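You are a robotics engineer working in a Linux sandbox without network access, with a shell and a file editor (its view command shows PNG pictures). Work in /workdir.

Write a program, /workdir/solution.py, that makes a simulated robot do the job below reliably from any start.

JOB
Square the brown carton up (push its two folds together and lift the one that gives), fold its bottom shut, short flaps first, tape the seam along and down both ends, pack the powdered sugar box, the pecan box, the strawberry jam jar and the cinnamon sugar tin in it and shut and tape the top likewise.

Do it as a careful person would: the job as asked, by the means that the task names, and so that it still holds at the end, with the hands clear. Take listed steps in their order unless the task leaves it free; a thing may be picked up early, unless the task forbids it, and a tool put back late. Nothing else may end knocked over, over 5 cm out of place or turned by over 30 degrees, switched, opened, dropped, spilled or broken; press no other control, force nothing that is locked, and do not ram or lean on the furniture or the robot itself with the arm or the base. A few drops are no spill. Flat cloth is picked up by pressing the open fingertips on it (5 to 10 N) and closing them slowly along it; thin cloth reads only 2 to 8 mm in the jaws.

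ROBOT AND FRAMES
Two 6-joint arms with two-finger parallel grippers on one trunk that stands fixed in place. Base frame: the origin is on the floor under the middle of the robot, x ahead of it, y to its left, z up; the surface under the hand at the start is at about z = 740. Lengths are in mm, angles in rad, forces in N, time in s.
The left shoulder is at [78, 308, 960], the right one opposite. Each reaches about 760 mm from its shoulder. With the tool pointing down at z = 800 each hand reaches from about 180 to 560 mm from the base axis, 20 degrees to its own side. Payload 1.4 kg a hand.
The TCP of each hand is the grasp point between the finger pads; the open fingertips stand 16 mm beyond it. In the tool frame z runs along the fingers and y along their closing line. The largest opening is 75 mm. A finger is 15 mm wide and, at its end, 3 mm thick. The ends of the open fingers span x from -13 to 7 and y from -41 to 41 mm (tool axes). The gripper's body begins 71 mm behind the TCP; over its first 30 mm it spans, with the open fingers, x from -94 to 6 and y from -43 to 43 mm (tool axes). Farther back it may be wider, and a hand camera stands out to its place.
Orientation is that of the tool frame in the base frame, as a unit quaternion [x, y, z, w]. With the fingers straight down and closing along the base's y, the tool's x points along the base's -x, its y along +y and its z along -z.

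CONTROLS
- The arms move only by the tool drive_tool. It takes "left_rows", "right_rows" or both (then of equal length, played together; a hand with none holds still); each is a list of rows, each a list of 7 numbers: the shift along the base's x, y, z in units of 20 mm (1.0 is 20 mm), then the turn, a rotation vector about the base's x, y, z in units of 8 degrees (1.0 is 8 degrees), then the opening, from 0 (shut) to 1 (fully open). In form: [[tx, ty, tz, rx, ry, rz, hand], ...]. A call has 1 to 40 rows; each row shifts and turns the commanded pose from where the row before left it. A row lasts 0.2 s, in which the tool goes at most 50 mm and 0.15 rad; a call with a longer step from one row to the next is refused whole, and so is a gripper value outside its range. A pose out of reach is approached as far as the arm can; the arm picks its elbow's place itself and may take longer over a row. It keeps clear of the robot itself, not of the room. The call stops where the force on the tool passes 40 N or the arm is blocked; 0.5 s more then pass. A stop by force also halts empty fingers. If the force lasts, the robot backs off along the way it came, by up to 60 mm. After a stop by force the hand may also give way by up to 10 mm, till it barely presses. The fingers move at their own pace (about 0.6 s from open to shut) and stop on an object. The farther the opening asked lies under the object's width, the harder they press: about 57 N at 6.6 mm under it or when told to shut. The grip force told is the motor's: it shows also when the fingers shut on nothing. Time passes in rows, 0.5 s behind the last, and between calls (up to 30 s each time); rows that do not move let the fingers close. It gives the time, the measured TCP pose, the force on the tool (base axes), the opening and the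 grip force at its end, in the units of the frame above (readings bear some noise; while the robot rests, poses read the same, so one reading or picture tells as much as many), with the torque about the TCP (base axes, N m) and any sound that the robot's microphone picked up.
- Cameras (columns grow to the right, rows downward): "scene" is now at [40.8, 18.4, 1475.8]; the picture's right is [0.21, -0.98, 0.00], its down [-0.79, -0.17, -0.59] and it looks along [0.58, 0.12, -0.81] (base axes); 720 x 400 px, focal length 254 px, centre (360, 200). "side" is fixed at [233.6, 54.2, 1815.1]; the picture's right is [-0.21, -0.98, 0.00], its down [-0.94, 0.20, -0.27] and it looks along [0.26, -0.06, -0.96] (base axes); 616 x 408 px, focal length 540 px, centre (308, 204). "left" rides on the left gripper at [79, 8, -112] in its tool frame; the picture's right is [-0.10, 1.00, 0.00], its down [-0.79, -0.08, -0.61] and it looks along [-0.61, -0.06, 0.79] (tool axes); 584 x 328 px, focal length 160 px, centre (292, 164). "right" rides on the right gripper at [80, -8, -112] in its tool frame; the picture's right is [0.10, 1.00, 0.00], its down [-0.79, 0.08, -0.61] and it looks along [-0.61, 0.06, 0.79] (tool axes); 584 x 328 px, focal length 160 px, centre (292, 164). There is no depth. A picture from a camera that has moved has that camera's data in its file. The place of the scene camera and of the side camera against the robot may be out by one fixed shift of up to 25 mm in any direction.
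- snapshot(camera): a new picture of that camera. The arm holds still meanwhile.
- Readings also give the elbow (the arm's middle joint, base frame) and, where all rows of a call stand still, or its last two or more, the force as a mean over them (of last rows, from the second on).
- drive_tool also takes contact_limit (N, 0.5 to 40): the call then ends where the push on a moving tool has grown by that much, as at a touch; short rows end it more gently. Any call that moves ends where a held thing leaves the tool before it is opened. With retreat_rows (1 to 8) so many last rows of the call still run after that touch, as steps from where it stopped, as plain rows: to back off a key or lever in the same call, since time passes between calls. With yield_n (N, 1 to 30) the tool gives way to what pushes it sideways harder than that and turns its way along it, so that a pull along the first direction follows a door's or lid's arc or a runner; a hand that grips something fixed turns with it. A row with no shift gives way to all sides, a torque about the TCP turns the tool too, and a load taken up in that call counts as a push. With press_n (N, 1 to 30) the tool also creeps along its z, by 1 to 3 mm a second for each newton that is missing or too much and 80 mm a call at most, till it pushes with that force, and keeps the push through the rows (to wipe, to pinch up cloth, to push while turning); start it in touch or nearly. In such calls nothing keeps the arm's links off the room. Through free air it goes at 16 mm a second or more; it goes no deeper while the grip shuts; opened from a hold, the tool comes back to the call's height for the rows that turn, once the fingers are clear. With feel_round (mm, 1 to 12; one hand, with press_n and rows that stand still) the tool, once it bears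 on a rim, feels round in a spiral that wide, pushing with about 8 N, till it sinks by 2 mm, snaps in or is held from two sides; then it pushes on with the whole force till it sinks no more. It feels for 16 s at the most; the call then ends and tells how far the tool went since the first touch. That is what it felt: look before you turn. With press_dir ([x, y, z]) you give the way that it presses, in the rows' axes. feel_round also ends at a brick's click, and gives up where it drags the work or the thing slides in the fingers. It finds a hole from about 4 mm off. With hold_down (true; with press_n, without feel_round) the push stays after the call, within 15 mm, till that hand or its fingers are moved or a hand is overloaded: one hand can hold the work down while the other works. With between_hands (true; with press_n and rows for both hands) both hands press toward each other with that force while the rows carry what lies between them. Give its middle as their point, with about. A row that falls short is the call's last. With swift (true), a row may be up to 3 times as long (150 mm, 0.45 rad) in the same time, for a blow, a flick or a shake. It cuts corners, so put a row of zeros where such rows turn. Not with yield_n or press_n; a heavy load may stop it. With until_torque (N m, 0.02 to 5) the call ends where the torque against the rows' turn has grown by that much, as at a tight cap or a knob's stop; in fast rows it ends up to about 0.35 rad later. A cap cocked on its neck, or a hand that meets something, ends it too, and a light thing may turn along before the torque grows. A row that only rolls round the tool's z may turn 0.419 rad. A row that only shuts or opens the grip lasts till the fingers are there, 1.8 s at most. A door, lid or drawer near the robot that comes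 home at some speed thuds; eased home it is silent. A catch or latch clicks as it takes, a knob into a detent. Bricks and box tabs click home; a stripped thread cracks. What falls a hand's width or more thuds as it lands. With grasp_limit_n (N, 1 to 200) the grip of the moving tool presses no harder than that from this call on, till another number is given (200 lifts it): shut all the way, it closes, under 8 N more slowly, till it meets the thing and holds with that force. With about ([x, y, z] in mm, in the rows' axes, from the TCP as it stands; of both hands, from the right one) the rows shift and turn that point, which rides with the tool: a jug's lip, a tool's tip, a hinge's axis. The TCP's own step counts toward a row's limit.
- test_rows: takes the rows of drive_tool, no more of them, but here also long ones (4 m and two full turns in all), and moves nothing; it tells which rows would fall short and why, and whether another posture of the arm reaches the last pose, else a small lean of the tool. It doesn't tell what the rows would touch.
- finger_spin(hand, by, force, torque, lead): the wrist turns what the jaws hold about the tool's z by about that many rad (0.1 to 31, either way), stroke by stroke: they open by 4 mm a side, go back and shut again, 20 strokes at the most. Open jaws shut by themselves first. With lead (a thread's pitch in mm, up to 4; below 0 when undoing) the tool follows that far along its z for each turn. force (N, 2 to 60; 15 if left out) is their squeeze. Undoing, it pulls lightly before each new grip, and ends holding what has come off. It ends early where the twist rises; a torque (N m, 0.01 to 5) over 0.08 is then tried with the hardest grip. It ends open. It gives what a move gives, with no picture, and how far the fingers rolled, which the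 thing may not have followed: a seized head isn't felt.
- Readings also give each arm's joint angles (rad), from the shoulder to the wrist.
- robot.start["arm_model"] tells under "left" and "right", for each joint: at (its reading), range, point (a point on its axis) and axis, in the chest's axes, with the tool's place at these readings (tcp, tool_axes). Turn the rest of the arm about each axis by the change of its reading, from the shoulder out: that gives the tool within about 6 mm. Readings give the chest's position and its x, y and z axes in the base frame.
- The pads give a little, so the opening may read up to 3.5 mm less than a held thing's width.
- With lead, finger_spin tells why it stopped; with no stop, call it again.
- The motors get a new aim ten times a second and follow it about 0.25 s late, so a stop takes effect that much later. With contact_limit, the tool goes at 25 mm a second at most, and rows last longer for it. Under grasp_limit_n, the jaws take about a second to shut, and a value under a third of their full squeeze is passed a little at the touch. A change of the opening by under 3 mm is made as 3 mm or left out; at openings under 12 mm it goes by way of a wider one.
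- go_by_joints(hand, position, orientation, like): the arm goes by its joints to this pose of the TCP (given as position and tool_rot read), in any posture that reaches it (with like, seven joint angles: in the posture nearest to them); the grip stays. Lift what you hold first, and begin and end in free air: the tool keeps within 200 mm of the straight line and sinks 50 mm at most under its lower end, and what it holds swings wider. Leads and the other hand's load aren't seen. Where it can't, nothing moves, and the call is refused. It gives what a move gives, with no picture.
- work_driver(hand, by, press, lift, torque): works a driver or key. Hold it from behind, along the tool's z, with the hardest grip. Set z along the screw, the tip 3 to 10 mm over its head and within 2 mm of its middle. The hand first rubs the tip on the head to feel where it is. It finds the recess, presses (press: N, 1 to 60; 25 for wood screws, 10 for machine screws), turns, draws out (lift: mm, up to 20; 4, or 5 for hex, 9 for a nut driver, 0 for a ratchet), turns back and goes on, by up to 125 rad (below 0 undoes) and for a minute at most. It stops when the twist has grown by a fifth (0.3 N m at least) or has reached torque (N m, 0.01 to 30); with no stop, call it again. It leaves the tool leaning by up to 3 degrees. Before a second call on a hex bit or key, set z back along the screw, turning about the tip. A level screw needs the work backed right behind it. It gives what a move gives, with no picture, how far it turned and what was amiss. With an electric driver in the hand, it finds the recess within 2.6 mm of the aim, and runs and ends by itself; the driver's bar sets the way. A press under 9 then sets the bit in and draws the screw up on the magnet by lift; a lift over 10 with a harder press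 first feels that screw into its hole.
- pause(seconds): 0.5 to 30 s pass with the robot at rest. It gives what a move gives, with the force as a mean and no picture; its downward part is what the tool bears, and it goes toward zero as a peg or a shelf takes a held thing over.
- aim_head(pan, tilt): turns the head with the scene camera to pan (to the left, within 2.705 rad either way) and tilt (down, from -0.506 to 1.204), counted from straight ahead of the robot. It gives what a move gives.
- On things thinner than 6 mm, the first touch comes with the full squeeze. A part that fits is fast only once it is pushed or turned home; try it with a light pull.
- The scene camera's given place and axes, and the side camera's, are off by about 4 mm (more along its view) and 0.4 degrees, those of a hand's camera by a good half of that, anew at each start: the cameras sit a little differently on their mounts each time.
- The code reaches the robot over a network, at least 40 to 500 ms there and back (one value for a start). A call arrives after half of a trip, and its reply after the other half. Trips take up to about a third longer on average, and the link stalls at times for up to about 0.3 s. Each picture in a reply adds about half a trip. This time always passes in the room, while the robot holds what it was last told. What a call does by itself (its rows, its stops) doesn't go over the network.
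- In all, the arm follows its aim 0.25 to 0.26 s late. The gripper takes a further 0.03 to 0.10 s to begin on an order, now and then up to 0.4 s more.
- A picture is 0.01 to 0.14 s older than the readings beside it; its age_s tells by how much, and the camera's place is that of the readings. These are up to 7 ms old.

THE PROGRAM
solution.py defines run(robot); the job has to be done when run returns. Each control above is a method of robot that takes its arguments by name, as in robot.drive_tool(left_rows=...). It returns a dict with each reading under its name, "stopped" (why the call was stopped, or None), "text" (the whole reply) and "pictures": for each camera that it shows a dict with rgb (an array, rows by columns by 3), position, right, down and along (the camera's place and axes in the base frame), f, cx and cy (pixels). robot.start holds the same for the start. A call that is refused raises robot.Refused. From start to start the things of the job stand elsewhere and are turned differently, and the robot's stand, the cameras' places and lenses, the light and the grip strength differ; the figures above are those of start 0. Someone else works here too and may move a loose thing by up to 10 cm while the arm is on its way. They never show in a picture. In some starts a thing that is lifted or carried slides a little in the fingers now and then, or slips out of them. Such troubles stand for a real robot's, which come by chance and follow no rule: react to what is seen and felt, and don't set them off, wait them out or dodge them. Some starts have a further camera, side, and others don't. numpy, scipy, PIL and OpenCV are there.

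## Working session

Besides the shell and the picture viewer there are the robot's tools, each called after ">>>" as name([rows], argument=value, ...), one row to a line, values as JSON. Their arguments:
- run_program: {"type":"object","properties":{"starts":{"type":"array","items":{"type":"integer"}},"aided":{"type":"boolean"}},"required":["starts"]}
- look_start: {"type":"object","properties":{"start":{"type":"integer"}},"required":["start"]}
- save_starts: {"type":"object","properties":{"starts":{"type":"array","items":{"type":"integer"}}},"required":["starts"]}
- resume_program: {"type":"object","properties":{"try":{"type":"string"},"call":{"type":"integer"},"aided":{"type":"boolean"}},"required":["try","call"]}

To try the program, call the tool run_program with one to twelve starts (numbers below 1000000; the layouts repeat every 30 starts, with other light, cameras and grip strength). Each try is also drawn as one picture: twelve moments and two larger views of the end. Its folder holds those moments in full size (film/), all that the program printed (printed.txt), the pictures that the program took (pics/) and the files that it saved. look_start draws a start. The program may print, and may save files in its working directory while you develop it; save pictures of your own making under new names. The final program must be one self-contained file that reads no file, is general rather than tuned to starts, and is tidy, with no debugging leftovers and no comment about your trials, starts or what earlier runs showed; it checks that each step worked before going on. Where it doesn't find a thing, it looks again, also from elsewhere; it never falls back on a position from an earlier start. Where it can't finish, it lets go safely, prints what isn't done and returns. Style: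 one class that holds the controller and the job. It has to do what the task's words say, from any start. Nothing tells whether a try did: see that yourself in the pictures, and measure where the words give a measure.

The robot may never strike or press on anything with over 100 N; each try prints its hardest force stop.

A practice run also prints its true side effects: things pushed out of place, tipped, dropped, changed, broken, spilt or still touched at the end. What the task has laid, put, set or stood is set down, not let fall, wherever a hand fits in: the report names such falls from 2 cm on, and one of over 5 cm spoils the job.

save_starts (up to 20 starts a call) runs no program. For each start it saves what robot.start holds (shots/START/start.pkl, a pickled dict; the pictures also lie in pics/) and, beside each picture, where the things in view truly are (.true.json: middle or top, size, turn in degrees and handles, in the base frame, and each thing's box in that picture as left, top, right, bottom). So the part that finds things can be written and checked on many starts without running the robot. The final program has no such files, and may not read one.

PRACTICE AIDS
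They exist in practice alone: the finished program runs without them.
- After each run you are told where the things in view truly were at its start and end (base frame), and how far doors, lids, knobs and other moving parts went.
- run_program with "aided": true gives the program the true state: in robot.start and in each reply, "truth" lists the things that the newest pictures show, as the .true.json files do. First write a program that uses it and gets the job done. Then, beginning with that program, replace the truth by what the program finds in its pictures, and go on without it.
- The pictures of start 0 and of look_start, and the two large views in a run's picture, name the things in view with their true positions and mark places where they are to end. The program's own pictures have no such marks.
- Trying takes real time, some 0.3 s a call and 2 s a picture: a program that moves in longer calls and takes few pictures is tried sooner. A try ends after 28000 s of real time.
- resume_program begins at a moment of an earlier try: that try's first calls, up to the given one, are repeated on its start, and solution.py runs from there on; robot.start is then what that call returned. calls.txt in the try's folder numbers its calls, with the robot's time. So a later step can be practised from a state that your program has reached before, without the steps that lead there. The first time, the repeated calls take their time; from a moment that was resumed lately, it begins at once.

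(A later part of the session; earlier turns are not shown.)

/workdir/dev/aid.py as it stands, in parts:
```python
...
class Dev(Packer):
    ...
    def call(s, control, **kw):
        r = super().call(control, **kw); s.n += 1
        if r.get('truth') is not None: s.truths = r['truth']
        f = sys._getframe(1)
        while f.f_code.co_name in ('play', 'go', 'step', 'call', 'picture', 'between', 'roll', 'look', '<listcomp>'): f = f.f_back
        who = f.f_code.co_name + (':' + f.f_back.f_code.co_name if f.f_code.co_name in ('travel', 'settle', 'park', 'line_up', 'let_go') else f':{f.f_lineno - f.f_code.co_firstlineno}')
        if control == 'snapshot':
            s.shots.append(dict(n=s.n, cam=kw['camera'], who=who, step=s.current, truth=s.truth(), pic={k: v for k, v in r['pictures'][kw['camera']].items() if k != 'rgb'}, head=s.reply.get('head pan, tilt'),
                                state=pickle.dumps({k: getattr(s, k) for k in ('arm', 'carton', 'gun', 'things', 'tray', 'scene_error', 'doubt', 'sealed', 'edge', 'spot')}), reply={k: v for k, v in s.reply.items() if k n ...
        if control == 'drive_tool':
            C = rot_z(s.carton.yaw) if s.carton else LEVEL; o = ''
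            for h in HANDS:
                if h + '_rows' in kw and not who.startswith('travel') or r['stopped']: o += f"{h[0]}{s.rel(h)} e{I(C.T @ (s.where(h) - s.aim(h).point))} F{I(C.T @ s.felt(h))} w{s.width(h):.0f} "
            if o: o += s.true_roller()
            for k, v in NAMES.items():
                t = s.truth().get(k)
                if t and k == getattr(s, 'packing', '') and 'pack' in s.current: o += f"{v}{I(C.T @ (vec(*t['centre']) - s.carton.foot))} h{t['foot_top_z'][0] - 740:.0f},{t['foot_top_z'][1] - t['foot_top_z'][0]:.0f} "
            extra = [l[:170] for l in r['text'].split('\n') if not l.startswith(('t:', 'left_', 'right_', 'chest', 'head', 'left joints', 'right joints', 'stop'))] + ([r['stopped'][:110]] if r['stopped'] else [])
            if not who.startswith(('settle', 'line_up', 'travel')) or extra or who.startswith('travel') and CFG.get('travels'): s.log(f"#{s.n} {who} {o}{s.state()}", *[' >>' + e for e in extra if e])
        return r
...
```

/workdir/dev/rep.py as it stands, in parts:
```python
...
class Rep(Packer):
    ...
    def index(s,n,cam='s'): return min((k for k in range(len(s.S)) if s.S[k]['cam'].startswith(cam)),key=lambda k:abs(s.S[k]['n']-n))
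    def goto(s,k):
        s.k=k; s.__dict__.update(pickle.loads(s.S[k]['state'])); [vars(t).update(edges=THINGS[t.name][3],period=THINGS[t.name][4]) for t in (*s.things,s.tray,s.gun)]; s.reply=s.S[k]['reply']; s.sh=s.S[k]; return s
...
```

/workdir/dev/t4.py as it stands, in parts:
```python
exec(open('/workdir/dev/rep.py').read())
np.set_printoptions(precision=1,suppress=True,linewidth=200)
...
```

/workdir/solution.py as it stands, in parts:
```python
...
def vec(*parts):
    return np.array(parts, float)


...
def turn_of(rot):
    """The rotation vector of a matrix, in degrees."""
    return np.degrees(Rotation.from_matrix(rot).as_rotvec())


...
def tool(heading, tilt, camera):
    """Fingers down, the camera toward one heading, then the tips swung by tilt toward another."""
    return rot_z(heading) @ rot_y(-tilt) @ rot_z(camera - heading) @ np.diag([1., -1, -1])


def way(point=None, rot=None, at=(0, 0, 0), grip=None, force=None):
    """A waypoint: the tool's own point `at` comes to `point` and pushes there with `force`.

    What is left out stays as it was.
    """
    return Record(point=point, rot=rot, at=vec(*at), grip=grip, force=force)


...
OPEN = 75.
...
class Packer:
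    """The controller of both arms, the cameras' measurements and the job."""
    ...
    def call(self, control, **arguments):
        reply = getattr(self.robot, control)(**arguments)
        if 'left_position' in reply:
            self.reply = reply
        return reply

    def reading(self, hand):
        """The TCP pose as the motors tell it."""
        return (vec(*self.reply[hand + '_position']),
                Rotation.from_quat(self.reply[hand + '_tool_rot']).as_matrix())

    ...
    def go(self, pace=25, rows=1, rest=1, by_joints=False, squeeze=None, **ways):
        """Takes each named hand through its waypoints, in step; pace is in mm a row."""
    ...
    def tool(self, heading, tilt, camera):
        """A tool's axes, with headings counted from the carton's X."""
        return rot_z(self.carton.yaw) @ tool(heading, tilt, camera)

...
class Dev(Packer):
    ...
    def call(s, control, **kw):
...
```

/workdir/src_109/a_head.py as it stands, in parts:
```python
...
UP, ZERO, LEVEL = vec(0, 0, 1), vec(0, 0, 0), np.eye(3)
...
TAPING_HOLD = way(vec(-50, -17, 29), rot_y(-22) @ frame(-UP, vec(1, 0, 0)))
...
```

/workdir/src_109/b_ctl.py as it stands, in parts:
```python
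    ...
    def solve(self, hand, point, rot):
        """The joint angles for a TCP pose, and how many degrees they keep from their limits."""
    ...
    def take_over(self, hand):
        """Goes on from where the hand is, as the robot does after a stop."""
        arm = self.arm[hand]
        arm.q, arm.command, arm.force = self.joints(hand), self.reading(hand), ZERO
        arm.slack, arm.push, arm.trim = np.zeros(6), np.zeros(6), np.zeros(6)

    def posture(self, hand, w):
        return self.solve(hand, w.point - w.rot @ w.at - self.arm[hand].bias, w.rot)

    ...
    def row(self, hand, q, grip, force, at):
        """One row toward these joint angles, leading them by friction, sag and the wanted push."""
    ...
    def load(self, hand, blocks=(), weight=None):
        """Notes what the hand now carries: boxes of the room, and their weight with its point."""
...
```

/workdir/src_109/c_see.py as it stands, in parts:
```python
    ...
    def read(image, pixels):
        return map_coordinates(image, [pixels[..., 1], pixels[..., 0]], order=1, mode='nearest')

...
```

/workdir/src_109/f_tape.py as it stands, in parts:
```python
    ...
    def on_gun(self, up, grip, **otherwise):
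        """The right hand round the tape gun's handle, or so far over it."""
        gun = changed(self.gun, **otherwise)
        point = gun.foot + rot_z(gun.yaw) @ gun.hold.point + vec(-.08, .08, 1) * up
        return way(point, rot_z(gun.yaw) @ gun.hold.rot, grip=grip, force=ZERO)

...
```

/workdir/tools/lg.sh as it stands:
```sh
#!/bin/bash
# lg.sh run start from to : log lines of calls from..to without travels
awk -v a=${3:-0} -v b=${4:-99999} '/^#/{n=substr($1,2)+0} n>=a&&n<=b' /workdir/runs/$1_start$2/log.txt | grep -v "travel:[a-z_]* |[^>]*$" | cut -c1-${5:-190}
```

```bash
cd /workdir; tools/lg.sh 109 102 744 1000 190 | grep -v "bring_to_spot\|take_gun\|set_gun\|look_at\|let_go" | cut -c1-190 | head -130
```

```text
#754 pinch_long:4 l(-85,74,167) e(0,4,2) F(1,0,0) w44 | c 415,-239,58 yaw -65 th 93 lT=80 rT=80
#755 pinch_flap:1 l(-84,72,168) e(1,2,2) F(-1,0,1) w3 | c 416,-238,58 yaw -66 th 93 lT=80 rT=80
#756 fold_long:4 r(0,-37,105) e(0,-2,-4) F(0,0,-1) w75 | c 416,-238,58 yaw -66 th 93 lT=103 rT=103
#757 roll_long:5 l(-85,50,160) e(0,2,1) F(-1,-1,-3) w3 | c 417,-238,58 yaw -66 th 93 bT=26 lT=104 rT=104
#758 roll_long:5 l(-85,35,150) e(0,0,0) F(-3,-1,-3) w3 | c 417,-238,58 yaw -66 th 93 bT=44 lT=104 rT=104
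#759 fold_long:6 r(0,-34,205) e(0,1,1) F(0,0,0) w74 | c 417,-238,58 yaw -66 th 93 bT=44 lT=84 rT=88
#760 roll_long:5 l(-84,21,126) e(1,-1,-2) F(-2,-1,-3) w3 | c 418,-239,58 yaw -66 th 93 bT=74 lT=88 rT=89
  #761 look s44 err(9,12,1,-2) l=52/89
#763 fold_long:10 r(78,20,134) e(1,0,5) F(0,1,-7) w0 | c 418,-239,58 yaw -66 th 93 bT=76 lT=88 rT=89
#764 leave_long:1 l(-84,24,132) e(1,1,0) F(-1,0,-1) w16 | c 418,-239,58 yaw -66 th 93 bT=77 lT=88 rT=89
#765 leave_long:2 l(-137,24,133) e(3,1,1) F(-4,-1,1) w16 | c 417,-238,58 yaw -66 th 93 bT=82 lT=89 rT=90
#766 fold_long:12 r(77,17,120) e(0,-3,5) F(0,2,-15) w0 | c 417,-238,58 yaw -66 th 93 bT=90 lT=90 rT=90
  #767 look s51 err(9,12,1,-2) l=50/90
  #773 look s46 l56 l(-142,-73,164)d(0,0,-1) err(7,12,0,-4) l=45/90
#775 pinch_long:4 l(-84,-66,167) e(1,5,2) F(2,-1,0) w44 | c 417,-238,58 yaw -66 th 93 bT=90 lT=90 rT=90
#776 pinch_flap:1 l(-83,-70,166) e(2,1,0) F(-5,0,2) w3 | c 417,-238,58 yaw -66 th 93 bT=90 lT=90 rT=90
#777 roll_long:5 l(-84,-40,155) e(1,2,-1) F(-3,0,-3) w3 | c 417,-238,58 yaw -66 th 93 bT=90 fT=33 lT=90 rT=90
#778 roll_long:5 l(-84,-20,126) e(1,2,-1) F(-1,0,-3) w3 | c 418,-238,58 yaw -66 th 93 bT=90 fT=72 lT=90 rT=90
#779 add_near:4 r(76,33,156) e(-1,9,-1) F(1,-3,2) w44 | c 416,-238,58 yaw -67 th 93 bT=84 fT=73 lT=89 rT=90
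#780 add_near:5 r(86,-4,132) e(10,18,5) F(0,-2,-7) w44 | c 416,-238,58 yaw -67 th 93 bT=85 fT=74 lT=89 rT=90
#781 leave_long:1 l(-84,-22,129) e(1,0,-3) F(1,0,0) w16 | c 414,-239,58 yaw -68 th 93 bT=88 fT=78 lT=90 rT=90
#782 leave_long:2 l(-137,-20,135) e(3,2,2) F(1,0,0) w16 | c 412,-238,58 yaw -68 th 93 bT=87 fT=76 lT=89 rT=90
#783 add_near:7 r(81,12,126) e(4,12,16) F(0,0,-20) w43 | c 412,-238,57 yaw -68 th 93 bT=90 fT=80 lT=90 rT=90
#784 add_near:8 l(-88,1,162) e(2,1,2) F(1,0,-1) w30 | c 412,-238,57 yaw -68 th 93 bT=90 fT=80 lT=90 rT=90
#785 fold_longs:8 l(-61,4,138) e(-1,4,1) F(2,0,-2) w30 | c 412,-238,57 yaw -68 th 93 fT=80
  #787 look s59 l59 l(-62,9,139)d(0,3,0) err(9,13,0,0) n=90/80
!! TROUBLE the right fingers are not on both long flaps
== find the carton again 1 (call 791)
  #792 look s59 err(10,13,0,0) n=54/46 f=55/53
== fold the long top flaps 1 (call 792)
  #799 look s60 r57 r(74,2,183)d(-2,2,0) err(10,13,0,0) 
#800 press_both:8 r(79,-7,123) e(2,-7,13) F(-1,4,-27) w44 | c 413,-238,57 yaw -68 th 93 bT=78 fT=90 lT=90 rT=90
#802 fold_longs:8 l(-60,2,136) e(0,2,-1) F(1,0,-1) w30 | c 413,-238,57 yaw -68 th 93 bT=78
  #804 look s59 l53 l(-59,4,136)d(1,3,0) err(10,13,0,0) f=90/78
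#805 fold_longs:12 l(-54,6,127) e(6,6,12) F(2,0,-3) w30 | c 413,-238,57 yaw -68 th 93 bT=78
#806 fold_longs:13 l(-61,4,114) e(-1,4,-1) F(2,0,-9) w30 r(79,-2,127) e(2,-2,17) F(0,3,-6) w44 | c 413,-238,57 yaw -68 th 93 
#807 fold_longs:14 r(123,2,169) e(-2,2,-1) F(0,-3,4) w44 | c 413,-238,57 yaw -68 th 93 
  #808 look s58 err(9,13,0,0) 
   tape scene {} .
  #820 hold (1,-2,1) (0,-2,-1)
  #825 look s60 r(87,1,39)d(-2,-3,-6) R(83,-1,43) err(10,13,0,-1) 
#827 roll_seam:6 r(91,8,3) e(-4,4,-8) F(0,-2,-7) w22 R(89,6,9) | c 413,-238,57 yaw -68 th 93   >>heard: rip
  #828 look s58 r(93,6,4)d(2,-1,1) R(89,6,9) err(9,13,0,0) 
#829 roll_seam:9 r(51,7,4) e(-7,8,-7) F(0,-6,-2) w22 R(45,6,10) | c 413,-238,57 yaw -68 th 93   >>heard: rip, rip
  #830 look s55 r(50,6,3)d(0,-1,-1) R(45,6,10) err(10,13,0,-1) 
#831 roll_seam:10 r(13,2,3) e(-7,7,-8) F(1,-8,1) w22 R(7,2,10) | c 413,-238,57 yaw -68 th 93   >>heard: rip
#832 roll_seam:11 r(120,-4,46) e(-5,4,-14) F(0,-6,6) w22 R(113,-3,50) | c 412,-238,57 yaw -68 th 93   >>heard: snap
  #833 look s59 R(113,-3,50) err(9,13,0,0) 
   tape scene {} ##
  #835 look s59 R(114,-3,50) err(9,13,0,0) n=90/90 f=90/90
== tape the top 0 (call 835)
  #837 hold (2,-2,1) (0,-3,-1)
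  #844 look s57 l71 r(149,-1,-28)d(-1,-4,-5) l(-147,0,87)d(-3,-2,0) R(141,-3,-25) err(10,13,0,-1) 
#846 roll_end:4 l(-112,2,85) e(-1,2,-2) F(0,0,0) w0 r(122,1,-31) e(0,1,-13) F(0,-3,1) w22 R(114,-2,-27) | c 413,-238,57 yaw -68 th 93 
  #847 look s56 r(123,-2,-32)d(1,-2,0) R(114,-2,-27) err(9,13,0,0) 
#848 roll_end:6 l(-111,2,78) e(-7,2,-9) F(4,0,-1) w0 r(122,5,-31) e(7,3,-13) F(0,-4,3) w22 R(114,4,-26) | c 413,-238,57 yaw -68 th 93 
#849 roll_end:7 l(-109,0,81) e(-5,1,-6) F(10,0,-2) w0 r(115,5,-29) e(0,4,-11) F(-6,-5,3) w22 R(115,5,-27) | c 413,-239,57 yaw -68 th 93   >>heard: rip
  #850 look s56 r(117,3,-29)d(3,-3,0) R(116,5,-28) err(9,13,0,0) 
#851 roll_end:10 r(117,5,-46) e(2,5,-12) F(-6,-5,2) w22 R(114,6,-46) | c 414,-239,57 yaw -69 th 93   >>heard: rip
  #852 look s55 r(116,6,-47)d(0,0,0) R(114,6,-46) err(9,12,0,0) 
#853 roll_end:13 r(117,3,-61) e(2,8,-11) F(-5,-7,5) w22 R(115,5,-61) | c 416,-239,57 yaw -70 th 93   >>heard: snap, rip
#854 roll_end:14 l(-117,-1,88) e(2,-1,1) F(-3,0,3) w0 r(130,-2,-55) e(-5,4,-13) F(1,-5,4) w22 R(121,2,-54) | c 416,-239,57 yaw -71 th 93 
#855 roll_end:16 l(-162,2,87) e(2,2,0) F(-1,0,1) w0 r(122,-3,52) e(-3,2,-8) F(0,-4,3) w22 R(114,1,53) | c 416,-239,57 yaw -71 th 93   >>heard: snap
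  #856 look s62 R(114,1,53) err(9,13,0,-1) 
   tape scene {} #
  #858 hold (2,-2,0) (0,-3,-2)
#860 settle:line_up r(78,0,11) e(-6,0,-23) F(1,-6,6) w22 R(69,-6,10) | c 416,-239,57 yaw -71 th 93   >>heard: rip
  #863 look s61 r(83,-4,34)d(-3,-6,-5) R(76,-5,37) err(9,13,0,-1) 
#865 roll_seam:6 r(89,7,5) e(5,3,-6) F(-1,-1,-7) w22 R(82,7,10) | c 416,-239,57 yaw -71 th 93 
  #866 look s61 r(90,5,5)d(1,-2,0) R(82,7,10) err(9,13,0,-1) 
#867 roll_seam:9 r(23,6,3) e(-11,5,-8) F(1,-8,1) w22 R(17,7,9) | c 416,-239,57 yaw -71 th 93   >>heard: rip, rip
  #868 look s62 r(23,7,4)d(0,0,0) R(17,7,9) err(9,13,0,-2) 
#869 roll_seam:10 r(-24,4,4) e(-9,9,-7) F(2,-11,6) w22 R(-32,4,10) | c 416,-239,57 yaw -71 th 93   >>heard: rip
#870 roll_seam:11 r(120,-4,46) e(-5,4,-14) F(0,-6,5) w22 R(114,-1,50) | c 416,-239,57 yaw -71 th 93   >>heard: rip, snap
  #871 look s62 R(114,0,50) err(9,13,0,-1) 
   tape scene {} ##
== tape the top 1 (call 880)
  #889 look s56 l72 r64 l(-130,-44,89)d(-2,-2,0) r(140,3,79)d(7,-1,-2) err(8,13,0,-1) 
  #894 look s48 err(11,12,1,0) 
  #896 look s51 err(11,12,0,0) 
  #899 look s56 err(10,12,0,0) 
  #903 look s56 r67 r(204,56,78)d(5,-1,-4) err(10,12,0,0) 
   tape scene {} ...#########
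   tape scene {'end': -1} ...
   tape right {'end': 1} .##
  #918 hold (-5,-1,0) (0,0,-1)
  #925 look s57 l72 r(155,6,-13)d(-3,2,-1) l(-146,3,88)d(-3,2,0) R(150,5,-13) err(10,12,0,1) 
#927 roll_end:4 l(-112,0,84) e(-1,0,-3) F(0,0,0) w0 r(121,3,-31) e(-1,3,-13) F(0,-3,0) w22 R(117,-1,-30) | c 410,-241,57 yaw -62 th 93 
  #928 look s50 r(122,0,-31)d(1,-3,0) R(119,1,-31) err(10,12,0,1) 
#929 roll_end:6 l(-111,-1,78) e(-7,-1,-9) F(2,0,-1) w0 r(121,4,-30) e(6,4,-12) F(-1,-3,1) w22 R(115,4,-28) | c 410,-241,57 yaw -62 th 93 
#930 roll_end:7 l(-109,-2,81) e(-5,-2,-6) F(9,0,-2) w0 r(112,5,-30) e(-3,5,-12) F(-6,-4,1) w22 R(115,3,-29) | c 410,-242,57 yaw -62 th 93   >>heard: rip
  #931 look s49 r(114,3,-29)d(2,-2,1) R(115,3,-29) err(10,12,0,1) 
#932 roll_end:10 r(117,5,-44) e(2,7,-10) F(-6,-4,1) w22 R(116,5,-43) | c 411,-242,57 yaw -62 th 93   >>heard: rip
  #933 look s47 r(117,6,-43)d(1,0,1) R(116,5,-43) err(11,12,0,0) 
#934 roll_end:13 r(118,5,-59) e(3,11,-9) F(-6,-7,3) w22 R(114,6,-59) | c 412,-242,57 yaw -63 th 93   >>heard: snap, rip
#935 roll_end:14 l(-118,-1,86) e(1,-1,-1) F(-2,0,1) w0 r(131,0,-53) e(-4,6,-11) F(0,-5,3) w22 R(122,3,-53) | c 412,-242,57 yaw -63 th 93 
#936 roll_end:16 l(-163,0,87) e(1,0,0) F(-1,0,1) w0 r(121,-2,51) e(-4,4,-9) F(0,-3,2) w22 R(114,-1,51) | c 412,-243,57 yaw -63 th 93   >>heard: snap
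== tape the top 2 (call 945)
  #949 look s54 r71 r(200,55,76)d(4,-2,-3) err(11,12,0,0) 
   tape scene {} ...#########
   tape scene {'end': -1} ...
   tape right {'end': 1} .##
  #964 hold (-3,-2,-1) (0,0,-1)
  #971 look s54 l70 r(150,7,-20)d(-1,1,-2) l(-145,0,87)d(-3,-1,-1) R(142,7,-17) err(10,12,0,0) 
#972 roll_end:4 l(-113,2,84) e(-2,2,-3) F(2,0,-1) w0 r(123,2,-28) e(1,2,-11) F(0,-2,0) w22 R(116,0,-25) | c 413,-243,57 yaw -63 th 93 
  #973 look s50 r(124,1,-28)d(1,-2,0) R(116,0,-25) err(10,12,0,0) 
#974 roll_end:6 l(-112,1,75) e(-8,1,-12) F(3,0,-1) w0 r(124,4,-29) e(9,4,-12) F(-1,-3,1) w22 R(115,5,-26) | c 413,-243,57 yaw -63 th 93 
#975 roll_end:7 l(-110,-2,79) e(-6,-2,-8) F(9,0,0) w0 r(113,4,-28) e(-2,5,-10) F(-8,-4,1) w22 R(115,5,-26) | c 413,-243,57 yaw -63 th 93   >>heard: rip
  #976 look s50 r(115,2,-27)d(3,-3,1) R(114,5,-26) err(11,12,0,0) 
#977 roll_end:10 r(117,6,-44) e(2,7,-10) F(-8,-4,1) w22 R(115,8,-44) | c 414,-244,57 yaw -64 th 93   >>heard: rip
  #978 look s51 r(116,6,-44)d(0,-1,0) R(115,8,-44) err(10,13,0,0) 
#979 roll_end:13 r(117,5,-59) e(2,10,-7) F(-7,-7,4) w22 R(112,7,-58) | c 417,-244,57 yaw -66 th 93 
#980 roll_end:14 l(-117,0,87) e(2,0,0) F(-1,0,1) w0 r(131,1,-55) e(-4,7,-13) F(0,-6,4) w22 R(117,6,-53) | c 418,-244,57 yaw -66 th 93   >>heard: snap, rip
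#981 roll_end:16 l(-162,-1,87) e(2,-1,0) F(-3,0,3) w0 r(121,-1,51) e(-4,5,-9) F(0,-5,4) w22 R(112,3,51) | c 417,-244,57 yaw -66 th 93   >>heard: snap
== tape the top 3 (call 990)
  #994 look s57 r65 r(197,61,78)d(4,0,-3) err(10,13,0,-1) 
   tape scene {} ...#########
   tape scene {'end': -1} ...
   tape right {'end': 1} .##
```

```bash
cd /workdir; grep -n "out of reach\|stopped" runs/109_start102/log.txt | cut -c1-420; echo; grep -h "out of reach" runs/109_*/log.txt | sed 's/ | c .*>>/ >>/' | cut -c1-260 | head -30
```

```text
501:#818 take_gun:21 r(445,-203,37) e(5,5,-3) F(0,-1,0) w22 R(493,-7,34) | c 413,-238,57 yaw -68 th 93   >>right hand out of reach, approached as far as the arm can: row 11 (row 11: joint 4 at its end (1 is at the shoulder); short by 13.0 mm and 0.017 rad)

#818 take_gun:21 r(445,-203,37) e(5,5,-3) F(0,-1,0) w22 R(493,-7,34) >>right hand out of reach, approached as far as the arm can: row 11 (row 11: joint 4 at its end (1 is at the shoulder); short by 13.0 mm and 0.017 rad)
```

```bash
cd /workdir; grep -n " r(.*F(" runs/109_start102/log.txt | grep "set_gun:12\|take_gun:8\|stow:18\|stow:4\|fold_long:6\|let_go\|leave_ends\|pick:5" | sed 's/ | c .*//' | cut -c1-140 | head -60
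```

```text
20:#31 take_gun:8 r(328,-106,69) e(0,0,0) F(0,-1,1) w75
29:#43 set_gun:12 r(483,-147,140) e(0,0,1) F(0,-1,2) w75
35:#56 let_go:slide_flat l(-55,-16,67) e(-1,3,3) F(1,2,-2) w0 r(155,-5,71) e(3,0,0) F(-1,0,0) w0
40:#67 let_go:slide_flat r(56,-10,70) e(-1,2,1) F(0,0,-2) w0
45:#76 let_go:slide_flat r(59,-2,70) e(-2,1,0) F(1,0,-1) w0
50:#85 let_go:slide_flat r(57,-2,70) e(-2,2,0) F(1,0,-1) w0
55:#97 let_go:slide_flat r(57,-1,71) e(-2,1,1) F(1,0,-2) w0
60:#107 let_go:slide_flat r(58,-1,69) e(-3,1,-1) F(1,0,-1) w0
74:#136 let_go:bend_over r(67,-6,191) e(-2,0,-4) F(1,-1,3) w11
119:#213 fold_long:6 r(-1,-33,273) e(-1,2,-1) F(0,0,0) w75
141:#241 let_go:withdraw r(97,15,303) e(17,24,3) F(1,-1,2) w44
152:#266 leave_ends:1 l(-106,-2,144) e(-2,-2,-5) F(4,1,-2) w0 r(110,3,148) e(6,3,0) F(-1,-1,0) w75
153:#267 leave_ends:2 l(-138,-39,149) e(1,1,1) F(0,0,0) w0 r(137,-40,150) e(-2,0,1) F(0,-1,1) w75
165:#290 take_gun:8 r(409,-292,68) e(-2,0,-1) F(-1,0,1) w75
211:#355 set_gun:12 r(340,-324,139) e(-1,3,0) F(-1,-1,2) w75
221:#378 let_go:bring_to_spot l(-154,-41,170) e(2,-1,0) F(-1,0,0) w0 r(148,-33,207) e(-2,2,-2) F(0,-1,4) w0
235:#399 let_go:bring_to_spot l(-36,111,169) e(-2,-1,1) F(0,1,0) w0 r(-56,-114,203) e(1,2,-1) F(-1,0,3) w0
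245:#417 let_go:bring_to_spot l(-142,-30,170) e(1,-1,3) F(0,0,0) w0 r(146,-55,200) e(-2,1,-2) F(0,-1,3) w0
248:#421 take_gun:8 r(429,-256,66) e(-2,2,-3) F(-1,-1,2) w75
292:#486 set_gun:12 r(363,-309,139) e(-1,0,1) F(0,0,0) w75
301:#503 let_go:bring_to_spot l(-153,-40,172) e(2,-1,2) F(-2,0,1) w0 r(147,-37,208) e(-2,1,0) F(0,-1,2) w0
317:#527 leave_ends:1 l(-101,23,106) e(4,1,8) F(6,2,-4) w0 r(118,23,107) e(14,1,9) F(-3,1,-2) w75
318:#528 leave_ends:2 l(-136,-37,131) e(3,3,1) F(-3,-1,2) w0 r(137,-40,130) e(-2,0,0) F(0,-1,1) w75
337:#555 pick:5 r(-239,40,80) e(-2,-2,-5) F(1,0,0) w72 sugar(-245,30,18) h0,36
339:#559 pick:5 r(-234,41,48) e(-2,-1,1) F(1,0,0) w72 sugar(-245,30,18) h0,36
345:#567 stow:4 r(-48,-1,190) e(-1,-1,0) F(0,0,0) w49 sugar(-57,-9,193) h170,45
350:#575 stow:18 r(-50,-1,216) e(-3,-1,1) F(1,0,1) w61 sugar(-53,32,26) h7,37
366:#604 pick:5 r(-241,37,77) e(-4,-2,-4) F(2,0,-3) w70 pecan(-246,28,16) h0,32
368:#609 pick:5 r(-233,40,42) e(1,1,-1) F(0,0,1) w70 pecan(-246,28,16) h0,32
374:#616 stow:4 r(48,-1,191) e(1,-1,1) F(-1,-1,2) w47 pecan(37,-11,194) h174,40
379:#627 stow:18 r(45,1,216) e(-2,1,1) F(1,0,-1) w59 pecan(31,27,23) h7,33
386:#642 leave_ends:1 l(-107,6,74) e(-3,6,-5) F(1,-1,0) w0 r(114,2,77) e(10,2,-2) F(-2,-1,1) w75 pecan(32,29,23) h7,33
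387:#643 leave_ends:2 l(-137,-38,130) e(2,2,0) F(-2,-1,1) w0 r(138,-40,129) e(-1,0,-1) F(0,-1,2) w75 pecan(32,29,23) h7,33
390:#649 pick:5 r(-166,124,94) e(-2,-3,-4) F(1,0,0) w72 jar(-176,115,26) h4,44
392:#654 pick:5 r(-162,127,59) e(-1,0,0) F(0,-1,0) w72 jar(-176,115,26) h4,44
398:#664 stow:4 r(-49,-1,189) e(0,-1,-1) F(0,0,0) w48 jar(-59,-11,189) h163,52
403:#672 stow:18 r(-51,1,216) e(-2,1,1) F(1,0,2) w61 jar(-51,-32,30) h8,45
419:#695 pick:5 r(-227,41,85) e(-2,-1,-4) F(1,0,-1) w75 tin(-237,29,20) h0,40
421:#700 pick:5 r(-224,42,51) e(-1,1,0) F(0,0,-1) w75 tin(-237,29,20) h0,40
427:#707 stow:4 r(49,2,191) e(0,2,1) F(0,0,0) w54 tin(36,-8,186) h162,48
432:#714 stow:18 r(47,3,216) e(-2,3,1) F(1,0,-2) w66 tin(35,-31,28) h7,41
460:#759 fold_long:6 r(0,-34,205) e(0,1,1) F(0,0,0) w74
482:#788 let_go:withdraw r(81,-9,230) e(-2,3,0) F(1,-1,1) w44
497:#811 take_gun:8 r(460,-205,71) e(0,0,-1) F(1,0,0) w75
544:#880 set_gun:12 r(448,-192,124) e(-4,0,-15) F(-1,-1,4) w75
554:#898 let_go:bring_to_spot l(-150,-31,80) e(1,1,0) F(-1,0,1) w0 r(151,-41,108) e(-3,2,-15) F(0,-5,12) w0
561:#909 take_gun:8 r(429,-259,57) e(-3,-2,-16) F(0,0,1) w75
582:#945 set_gun:12 r(414,-255,124) e(-3,1,-15) F(-1,-1,4) w75
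589:#955 take_gun:8 r(426,-248,55) e(-6,1,-17) F(0,0,1) w75
610:#990 set_gun:12 r(421,-237,125) e(-4,2,-14) F(-2,-2,4) w75
617:#1000 take_gun:8 r(441,-227,56) e(-3,-1,-13) F(0,0,0) w75
638:#1036 set_gun:12 r(426,-225,125) e(-3,2,-12) F(-1,-1,3) w75
652:#1058 let_go:bring_to_spot l(-39,111,91) e(0,-1,0) F(0,1,1) w0 r(-59,-116,110) e(5,4,-12) F(-6,0,13) w0
662:#1077 let_go:bring_to_spot l(-137,-48,87) e(2,1,0) F(-3,0,2) w0 r(154,-56,109) e(-2,3,-14) F(0,-4,11) w0
665:#1084 take_gun:8 r(414,-261,56) e(-4,0,-16) F(0,0,1) w75
699:#1139 set_gun:12 r(421,-235,125) e(-2,1,-12) F(-1,-1,3) w75
706:#1149 take_gun:8 r(435,-232,57) e(-4,-1,-15) F(0,0,0) w75 
727:#1185 set_gun:12 r(428,-206,127) e(-5,3,-11) F(-1,-2,2) w75
738:#1210 let_go:bring_to_spot l(-149,-34,81) e(1,0,0) F(-3,0,2) w0 r(151,-36,111) e(-3,3,-12) F(0,-4,11) w0
749:#1230 let_go:withdraw r(-34,-106,151) e(4,4,-12) F(-5,-1,12) w0
```

```bash
cd /workdir; cat src/*.py > solution.py; cat >> solution.py <<'E'

def run(robot):
    np.set_printoptions(precision=1, suppress=True)
    P = Packer(robot); h = 'right'
    def rows(*r): return P.call('drive_tool', right_rows=[[*map(float, x), 1.] for x in r])
    def probe(tag):
        out = []
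        for s in (1, -1):
            m = vec(s * .7, s * .7, s * 1., s * .3, s * .3, s * .3)
            rows(*[m * (1, 1, 1, 0, 0, 0)] * 2, *[-m * (1, 1, 1, 0, 0, 0)] * 2, np.zeros(6), np.zeros(6)); out.append(P.reading(h))
        print(tag, 'mean-cmd', (out[0][0] + out[1][0]) / 2 - P.arm[h].command[0], 'half', (out[0][0] - out[1][0]) / 2, [turn_of(o[1] @ P.arm[h].command[1].T) for o in out])
    def sync():
        c = P.arm[h].command
        r = P.call('go_by_joints', hand=h, position=c[0].tolist(), orientation=Rotation.from_matrix(c[1]).as_quat().tolist(), like=list(P.reply[h + '_joint angles']))
        print('  sync', r['t'], r['stopped'], [l for l in r['text'].split('\n') if not l.startswith(('left', 'right_', 'chest', 'head', 'right j'))], P.reading(h)[0] - c[0])
    home = way(vec(400, -330, 1000), tool(0, 15, 180), grip=OPEN)
    P.go(30, by_joints=True, right=home); probe('first'); probe('again')
    sync(); probe('after sync'); sync(); probe('after sync 2')
    for name, n in (('through', 0), ('ending', 1)):
        up = [vec(0, 0, 1.5, 0, 0, 0)] * 5; dn = [-u for u in up]
        for part in ([up + dn] if not n else [up, dn]):
            r = rows(*part); print([l for l in r['text'].split('\n') if 'reach' in l], P.reading(h)[0])
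        probe(name); sync(); probe('after sync')
E
```

```text
(no output)
```

>>> run_program(starts=[0], aided=true)

```text
start 0: the program ran to its end; ended at 38 s after 24 calls; force stops 0; side effects: none; picture: runs/110_start0/film.png
truly, at the start (base frame, mm): brown carton middle [454.0, -240.0, 742.0], turned -102.0 degrees; powdered sugar box middle [575.0, 171.0, 762.0], turned -152.0 degrees; brown carton inside top [405.0, -230.0, 813.0], turned -102.0 degrees; pecan box middle [491.0, 125.0, 760.0], turned -152.0 degrees; strawberry jam jar middle [622.0, 85.0, 766.0], turned -152.0 degrees; cinnamon sugar tin middle [538.0, 39.0, 764.0], turned -152.0 degrees; brown carton front bottom flap middle [364.0, -221.0, 742.0], turned to 0.0 degrees (shut 90.0, open 0.0); brown carton left bottom flap middle [374.0, -193.0, 748.0], turned to 0.0 degrees (shut 90.0, open 0.0); brown carton back bottom flap middle [335.0, -358.0, 751.0], turned to 0.0 degrees (shut 90.0, open 0.0); brown carton left wall middle [460.0, -211.0, 748.0], turned to 2.0 degrees (shut 90.0, open 0.0); brown carton back wall middle [424.0, -377.0, 751.0], turned to 178.0 degrees (shut 90.0, open 0.0); brown carton left top flap middle [545.0, -229.0, 748.0], turned to 0.0 degrees (shut 90.0, open 0.0); brown carton front top flap middle [543.0, -260.0, 742.0], turned to 0.0 degrees (shut 90.0, open 0.0); yellow napkin middle [486.0, 499.0, 764.0], its own corners [[453.0, 529.0, 741.0], [474.0, 381.0, 745.0], [515.0, 525.0, 799.0], [494.0, 623.0, 729.0]], 22% lying open; brown carton back top flap middle [514.0, -396.0, 751.0], turned to 0.0 degrees (shut 90.0, open 0.0); red tape gun middle [509.0, -581.0, 769.0], turned 13.0 degrees
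truly, at the end (base frame, mm): brown carton middle [454.0, -240.0, 742.0], turned -102.0 degrees; powdered sugar box middle [575.0, 171.0, 762.0], turned -152.0 degrees; brown carton inside top [405.0, -230.0, 813.0], turned -102.0 degrees; pecan box middle [491.0, 125.0, 760.0], turned -152.0 degrees; strawberry jam jar middle [622.0, 85.0, 766.0], turned -152.0 degrees; cinnamon sugar tin middle [538.0, 39.0, 764.0], turned -152.0 degrees; brown carton back wall middle [424.0, -377.0, 751.0], turned to 178.0 degrees (shut 90.0, open 0.0); brown carton back bottom flap middle [335.0, -358.0, 751.0], turned to 0.0 degrees (shut 90.0, open 0.0); yellow napkin middle [486.0, 499.0, 764.0], its own corners [[453.0, 529.0, 741.0], [474.0, 381.0, 745.0], [515.0, 525.0, 799.0], [494.0, 623.0, 729.0]], 22% lying open; brown carton back top flap middle [514.0, -396.0, 751.0], turned to 0.0 degrees (shut 90.0, open 0.0); brown carton left wall middle [460.0, -211.0, 748.0], turned to 2.0 degrees (shut 90.0, open 0.0); brown carton front bottom flap middle [364.0, -221.0, 742.0], turned to 0.0 degrees (shut 90.0, open 0.0); brown carton left bottom flap middle [374.0, -193.0, 748.0], turned to 0.0 degrees (shut 90.0, open 0.0); brown carton front top flap middle [543.0, -260.0, 742.0], turned to 0.0 degrees (shut 90.0, open 0.0); brown carton left top flap middle [545.0, -229.0, 748.0], turned to 0.0 degrees (shut 90.0, open 0.0); red tape gun middle [509.0, -581.0, 769.0], turned 13.0 degrees
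truly, parts that move: brown carton front bottom flap turns from 90 (shut) to 0 (open) degrees: 0 at the start, 0 to 0 on the way, 0 at the end; brown carton left bottom flap turns from 90 (shut) to 0 (open) degrees: 0 at the start, 0 to 0 on the way, 0 at the end; brown carton back bottom flap turns from 90 (shut) to 0 (open) degrees: 0 at the start, 0 to 0 on the way, 0 at the end; brown carton left wall turns from 90 (shut) to 0 (open) degrees: 2 at the start, 2 to 2 on the way, 2 at the end; brown carton back wall turns from 90 (shut) to 0 (open) degrees: 178 at the start, 178 to 178 on the way, 178 at the end; brown carton left top flap turns from 90 (shut) to 0 (open) degrees: 0 at the start, 0 to 0 on the way, 0 at the end; brown carton front top flap turns from 90 (shut) to 0 (open) degrees: 0 at the start, 0 to 0 on the way, 0 at the end; brown carton back top flap turns from 90 (shut) to 0 (open) degrees: 0 at the start, 0 to 0 on the way, 0 at the end
first mean-cmd [-0.2 -2.  -1.6] half [-1.   1.  -3.4] [array([-0.5,  2. , -0.8]), array([-0.4, -1.2,  0.7])]
again mean-cmd [-0.4  0.  -2.4] half [-0.8  2.5 -3.1] [array([ 0.5,  1.9, -0.6]), array([-0.4, -1.2,  0.6])]
  sync 9.7 None ['t: 9.7'] [ 0.2 -2.4  0.7]
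after sync mean-cmd [-0.4 -0.2 -1.6] half [-0.8  2.6 -3.2] [array([ 0.5,  2.1, -0.6]), array([-0.4, -1.2,  0.6])]
  sync 14.2 None ['t: 14.2'] [ 0.2 -2.7  1.5]
after sync 2 mean-cmd [-0.2 -0.3 -1.4] half [-1.2  1.6 -2.2] [array([ 0.5,  2.1, -0.6]), array([-0.3, -1.3,  0.6])]
['right hand out of reach, approached as far as the arm can: row 3 (row 3: joint 4 at its end (1 is at the shoulder); short by 5.0 mm and 0.0 rad)'] [ 415.1 -333.2 1106.2]
through mean-cmd [ 0.2 -1.  87.1] half [-0.2 -0.5  0.7] [array([-0.3, -1.3,  0.5]), array([-0.4, -1.6,  0.7])]
  sync 22.8 None ['t: 22.8'] [-7.7  0.1 -8.1]
after sync mean-cmd [ 0.   0.1 -2. ] half [-0.8  1.8 -2.5] [array([ 0.5,  1.9, -0.4]), array([-0.4, -1.4,  0.7])]
['right hand out of reach, approached as far as the arm can: row 4 (row 4: joint 4 at its end (1 is at the shoulder); short by 32.0 mm and 0.0 rad)'] [ 409.  -332.5 1104.1]
[] [ 399.2 -331.4  949.9]
ending mean-cmd [ -1.3   0.1 -63.5] half [-2.3  2.4 -3.3] [array([ 0.5,  1.8, -0.3]), array([-0.3, -1.8,  0.6])]
  sync 34.1 None ['t: 34.1'] [ 8.6 -3.   3.5]
after sync mean-cmd [-0.1  0.  -1.3] half [-1.5  2.  -2.9] [array([ 0.5,  1.7, -0.6]), array([-0.4, -1.6,  0.7])]
```

```bash
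cd /workdir; cat > /tmp/b.py <<'E'
exec(open('/workdir/dev/rep.py').read())
P=Rep('109_102'); h='right'
P.reply=P.S[0]['reply']
home = way(vec(400, -330, 1000), tool(0, 15, 180), grip=OPEN)
P.play=lambda plan,rest,sq:[P.row(h,*s) for s in plan[h]+plan[h][-1:]]
import pickle
st=pickle.load(open('/workdir/shots/0/start.pkl','rb')) if glob.glob('/workdir/shots/0/start.pkl') else None
P.reply=st; P.take_over(h)
P.go(30,by_joints=True,right=home); c=P.arm[h].command; print(c[0])
for dz in (0,60,80,85,88,90,120): print(dz,P.solve(h,c[0]+UP*dz,c[1])[0].round(1).tolist())
print(np.degrees(st['arm_model']['right']['joints'][4]['range']) if 'joints' in st['arm_model']['right'] else st['arm_model']['right'])
P=Rep('109_102')
for n in (815,820):
    P.goto(P.index(n,'r')); print(P.sh['n'],P.arm[h].q.round(1).tolist(),P.arm[h].offset.round(1).tolist())
P.goto(P.index(815,'r')); g=P.gun
for up in (0,40,80,100,130): q,m=P.posture(h,P.on_gun(up,0,hold=TAPING_HOLD)); print(up,(q-P.arm[h].offset).round(1).tolist(),round(m))
E
python3 /tmp/b.py
```

```text
[ 408. -331. 1016.]
0 [-5.4, 9.4, 86.0, 65.5, 2.3, -5.8]
60 [-5.4, 13.4, 67.0, 80.6, 2.3, -5.8]
80 [-5.4, 15.9, 58.6, 86.4, 2.3, -5.8]
85 [-5.4, 16.7, 56.2, 88.0, 2.3, -5.8]
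88 [-5.4, 17.2, 54.7, 89.0, 2.3, -5.8]
90 [-5.4, 17.6, 53.7, 89.7, 2.3, -5.8]
120 [-5.4, 26.0, 32.4, 102.6, 2.3, -5.8]
{'at': [0.09163, 0.26651, 0.0, 1.63625, 1.22417, 1.54898, 0.08395], 'range': [[-2.58309, 3.01942], [-1.53589, 2.05949], [0.0, 0.0], [0.03491, 3.05433], [-1.53589, 1.53589], [0.03491, 3.10669], [-2.05949, 2.05949]], 'point': [[60.0, -300.0, -40.9], [79.9, -298.1, 0.0], [79.9, -298.1, 0.0], [149.1, -291.8, 254.7], [399.3, -268.8, 231.6], [439.7, -265.1, 158.2], [400.8, -267.9, 122.3]], 'axis': [[0.0, 0.0, 1.0], [-0.0915, 0.9958, 0.0], [0.0, 0.0, 0.0], [-0.0915, 0.9958, 0.0], [-0.0915, 0.9958, 0.0], [-0.9957, -0.0915, -0.0148], [0.0127, 0.023, -0.9997]], 'slides': [False, False, False, False, False, False, False], 'tcp': [358.5, -265.2, -9.2], 'tool_axes': [[-0.9999, -0.0077, -0.0129], [-0.008, 0.9997, 0.0229], [0.0127, 0.023, -0.9997]]}
815 [-61.5, 57.7, 65.2, 39.1, 18.9, 101.5] [-0.3, -0.9, -0.7, -1.6, -0.7, -4.5]
820 [-24.6, -1.6, 106.3, 16.5, 44.1, -17.5] [-0.4, -0.8, -0.7, -1.5, -0.8, -4.4]
0 [-61.7, 88.4, 14.5, 76.0, 22.3, 106.0] -5
40 [-61.8, 80.8, 20.9, 77.3, 22.4, 105.8] -2
80 [-61.9, 79.4, 14.5, 85.1, 22.4, 105.7] -6
100 [-62.0, 77.2, 14.5, 87.3, 22.4, 105.6] -7
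130 [-62.1, 74.0, 14.5, 90.6, 22.4, 105.5] -9
```

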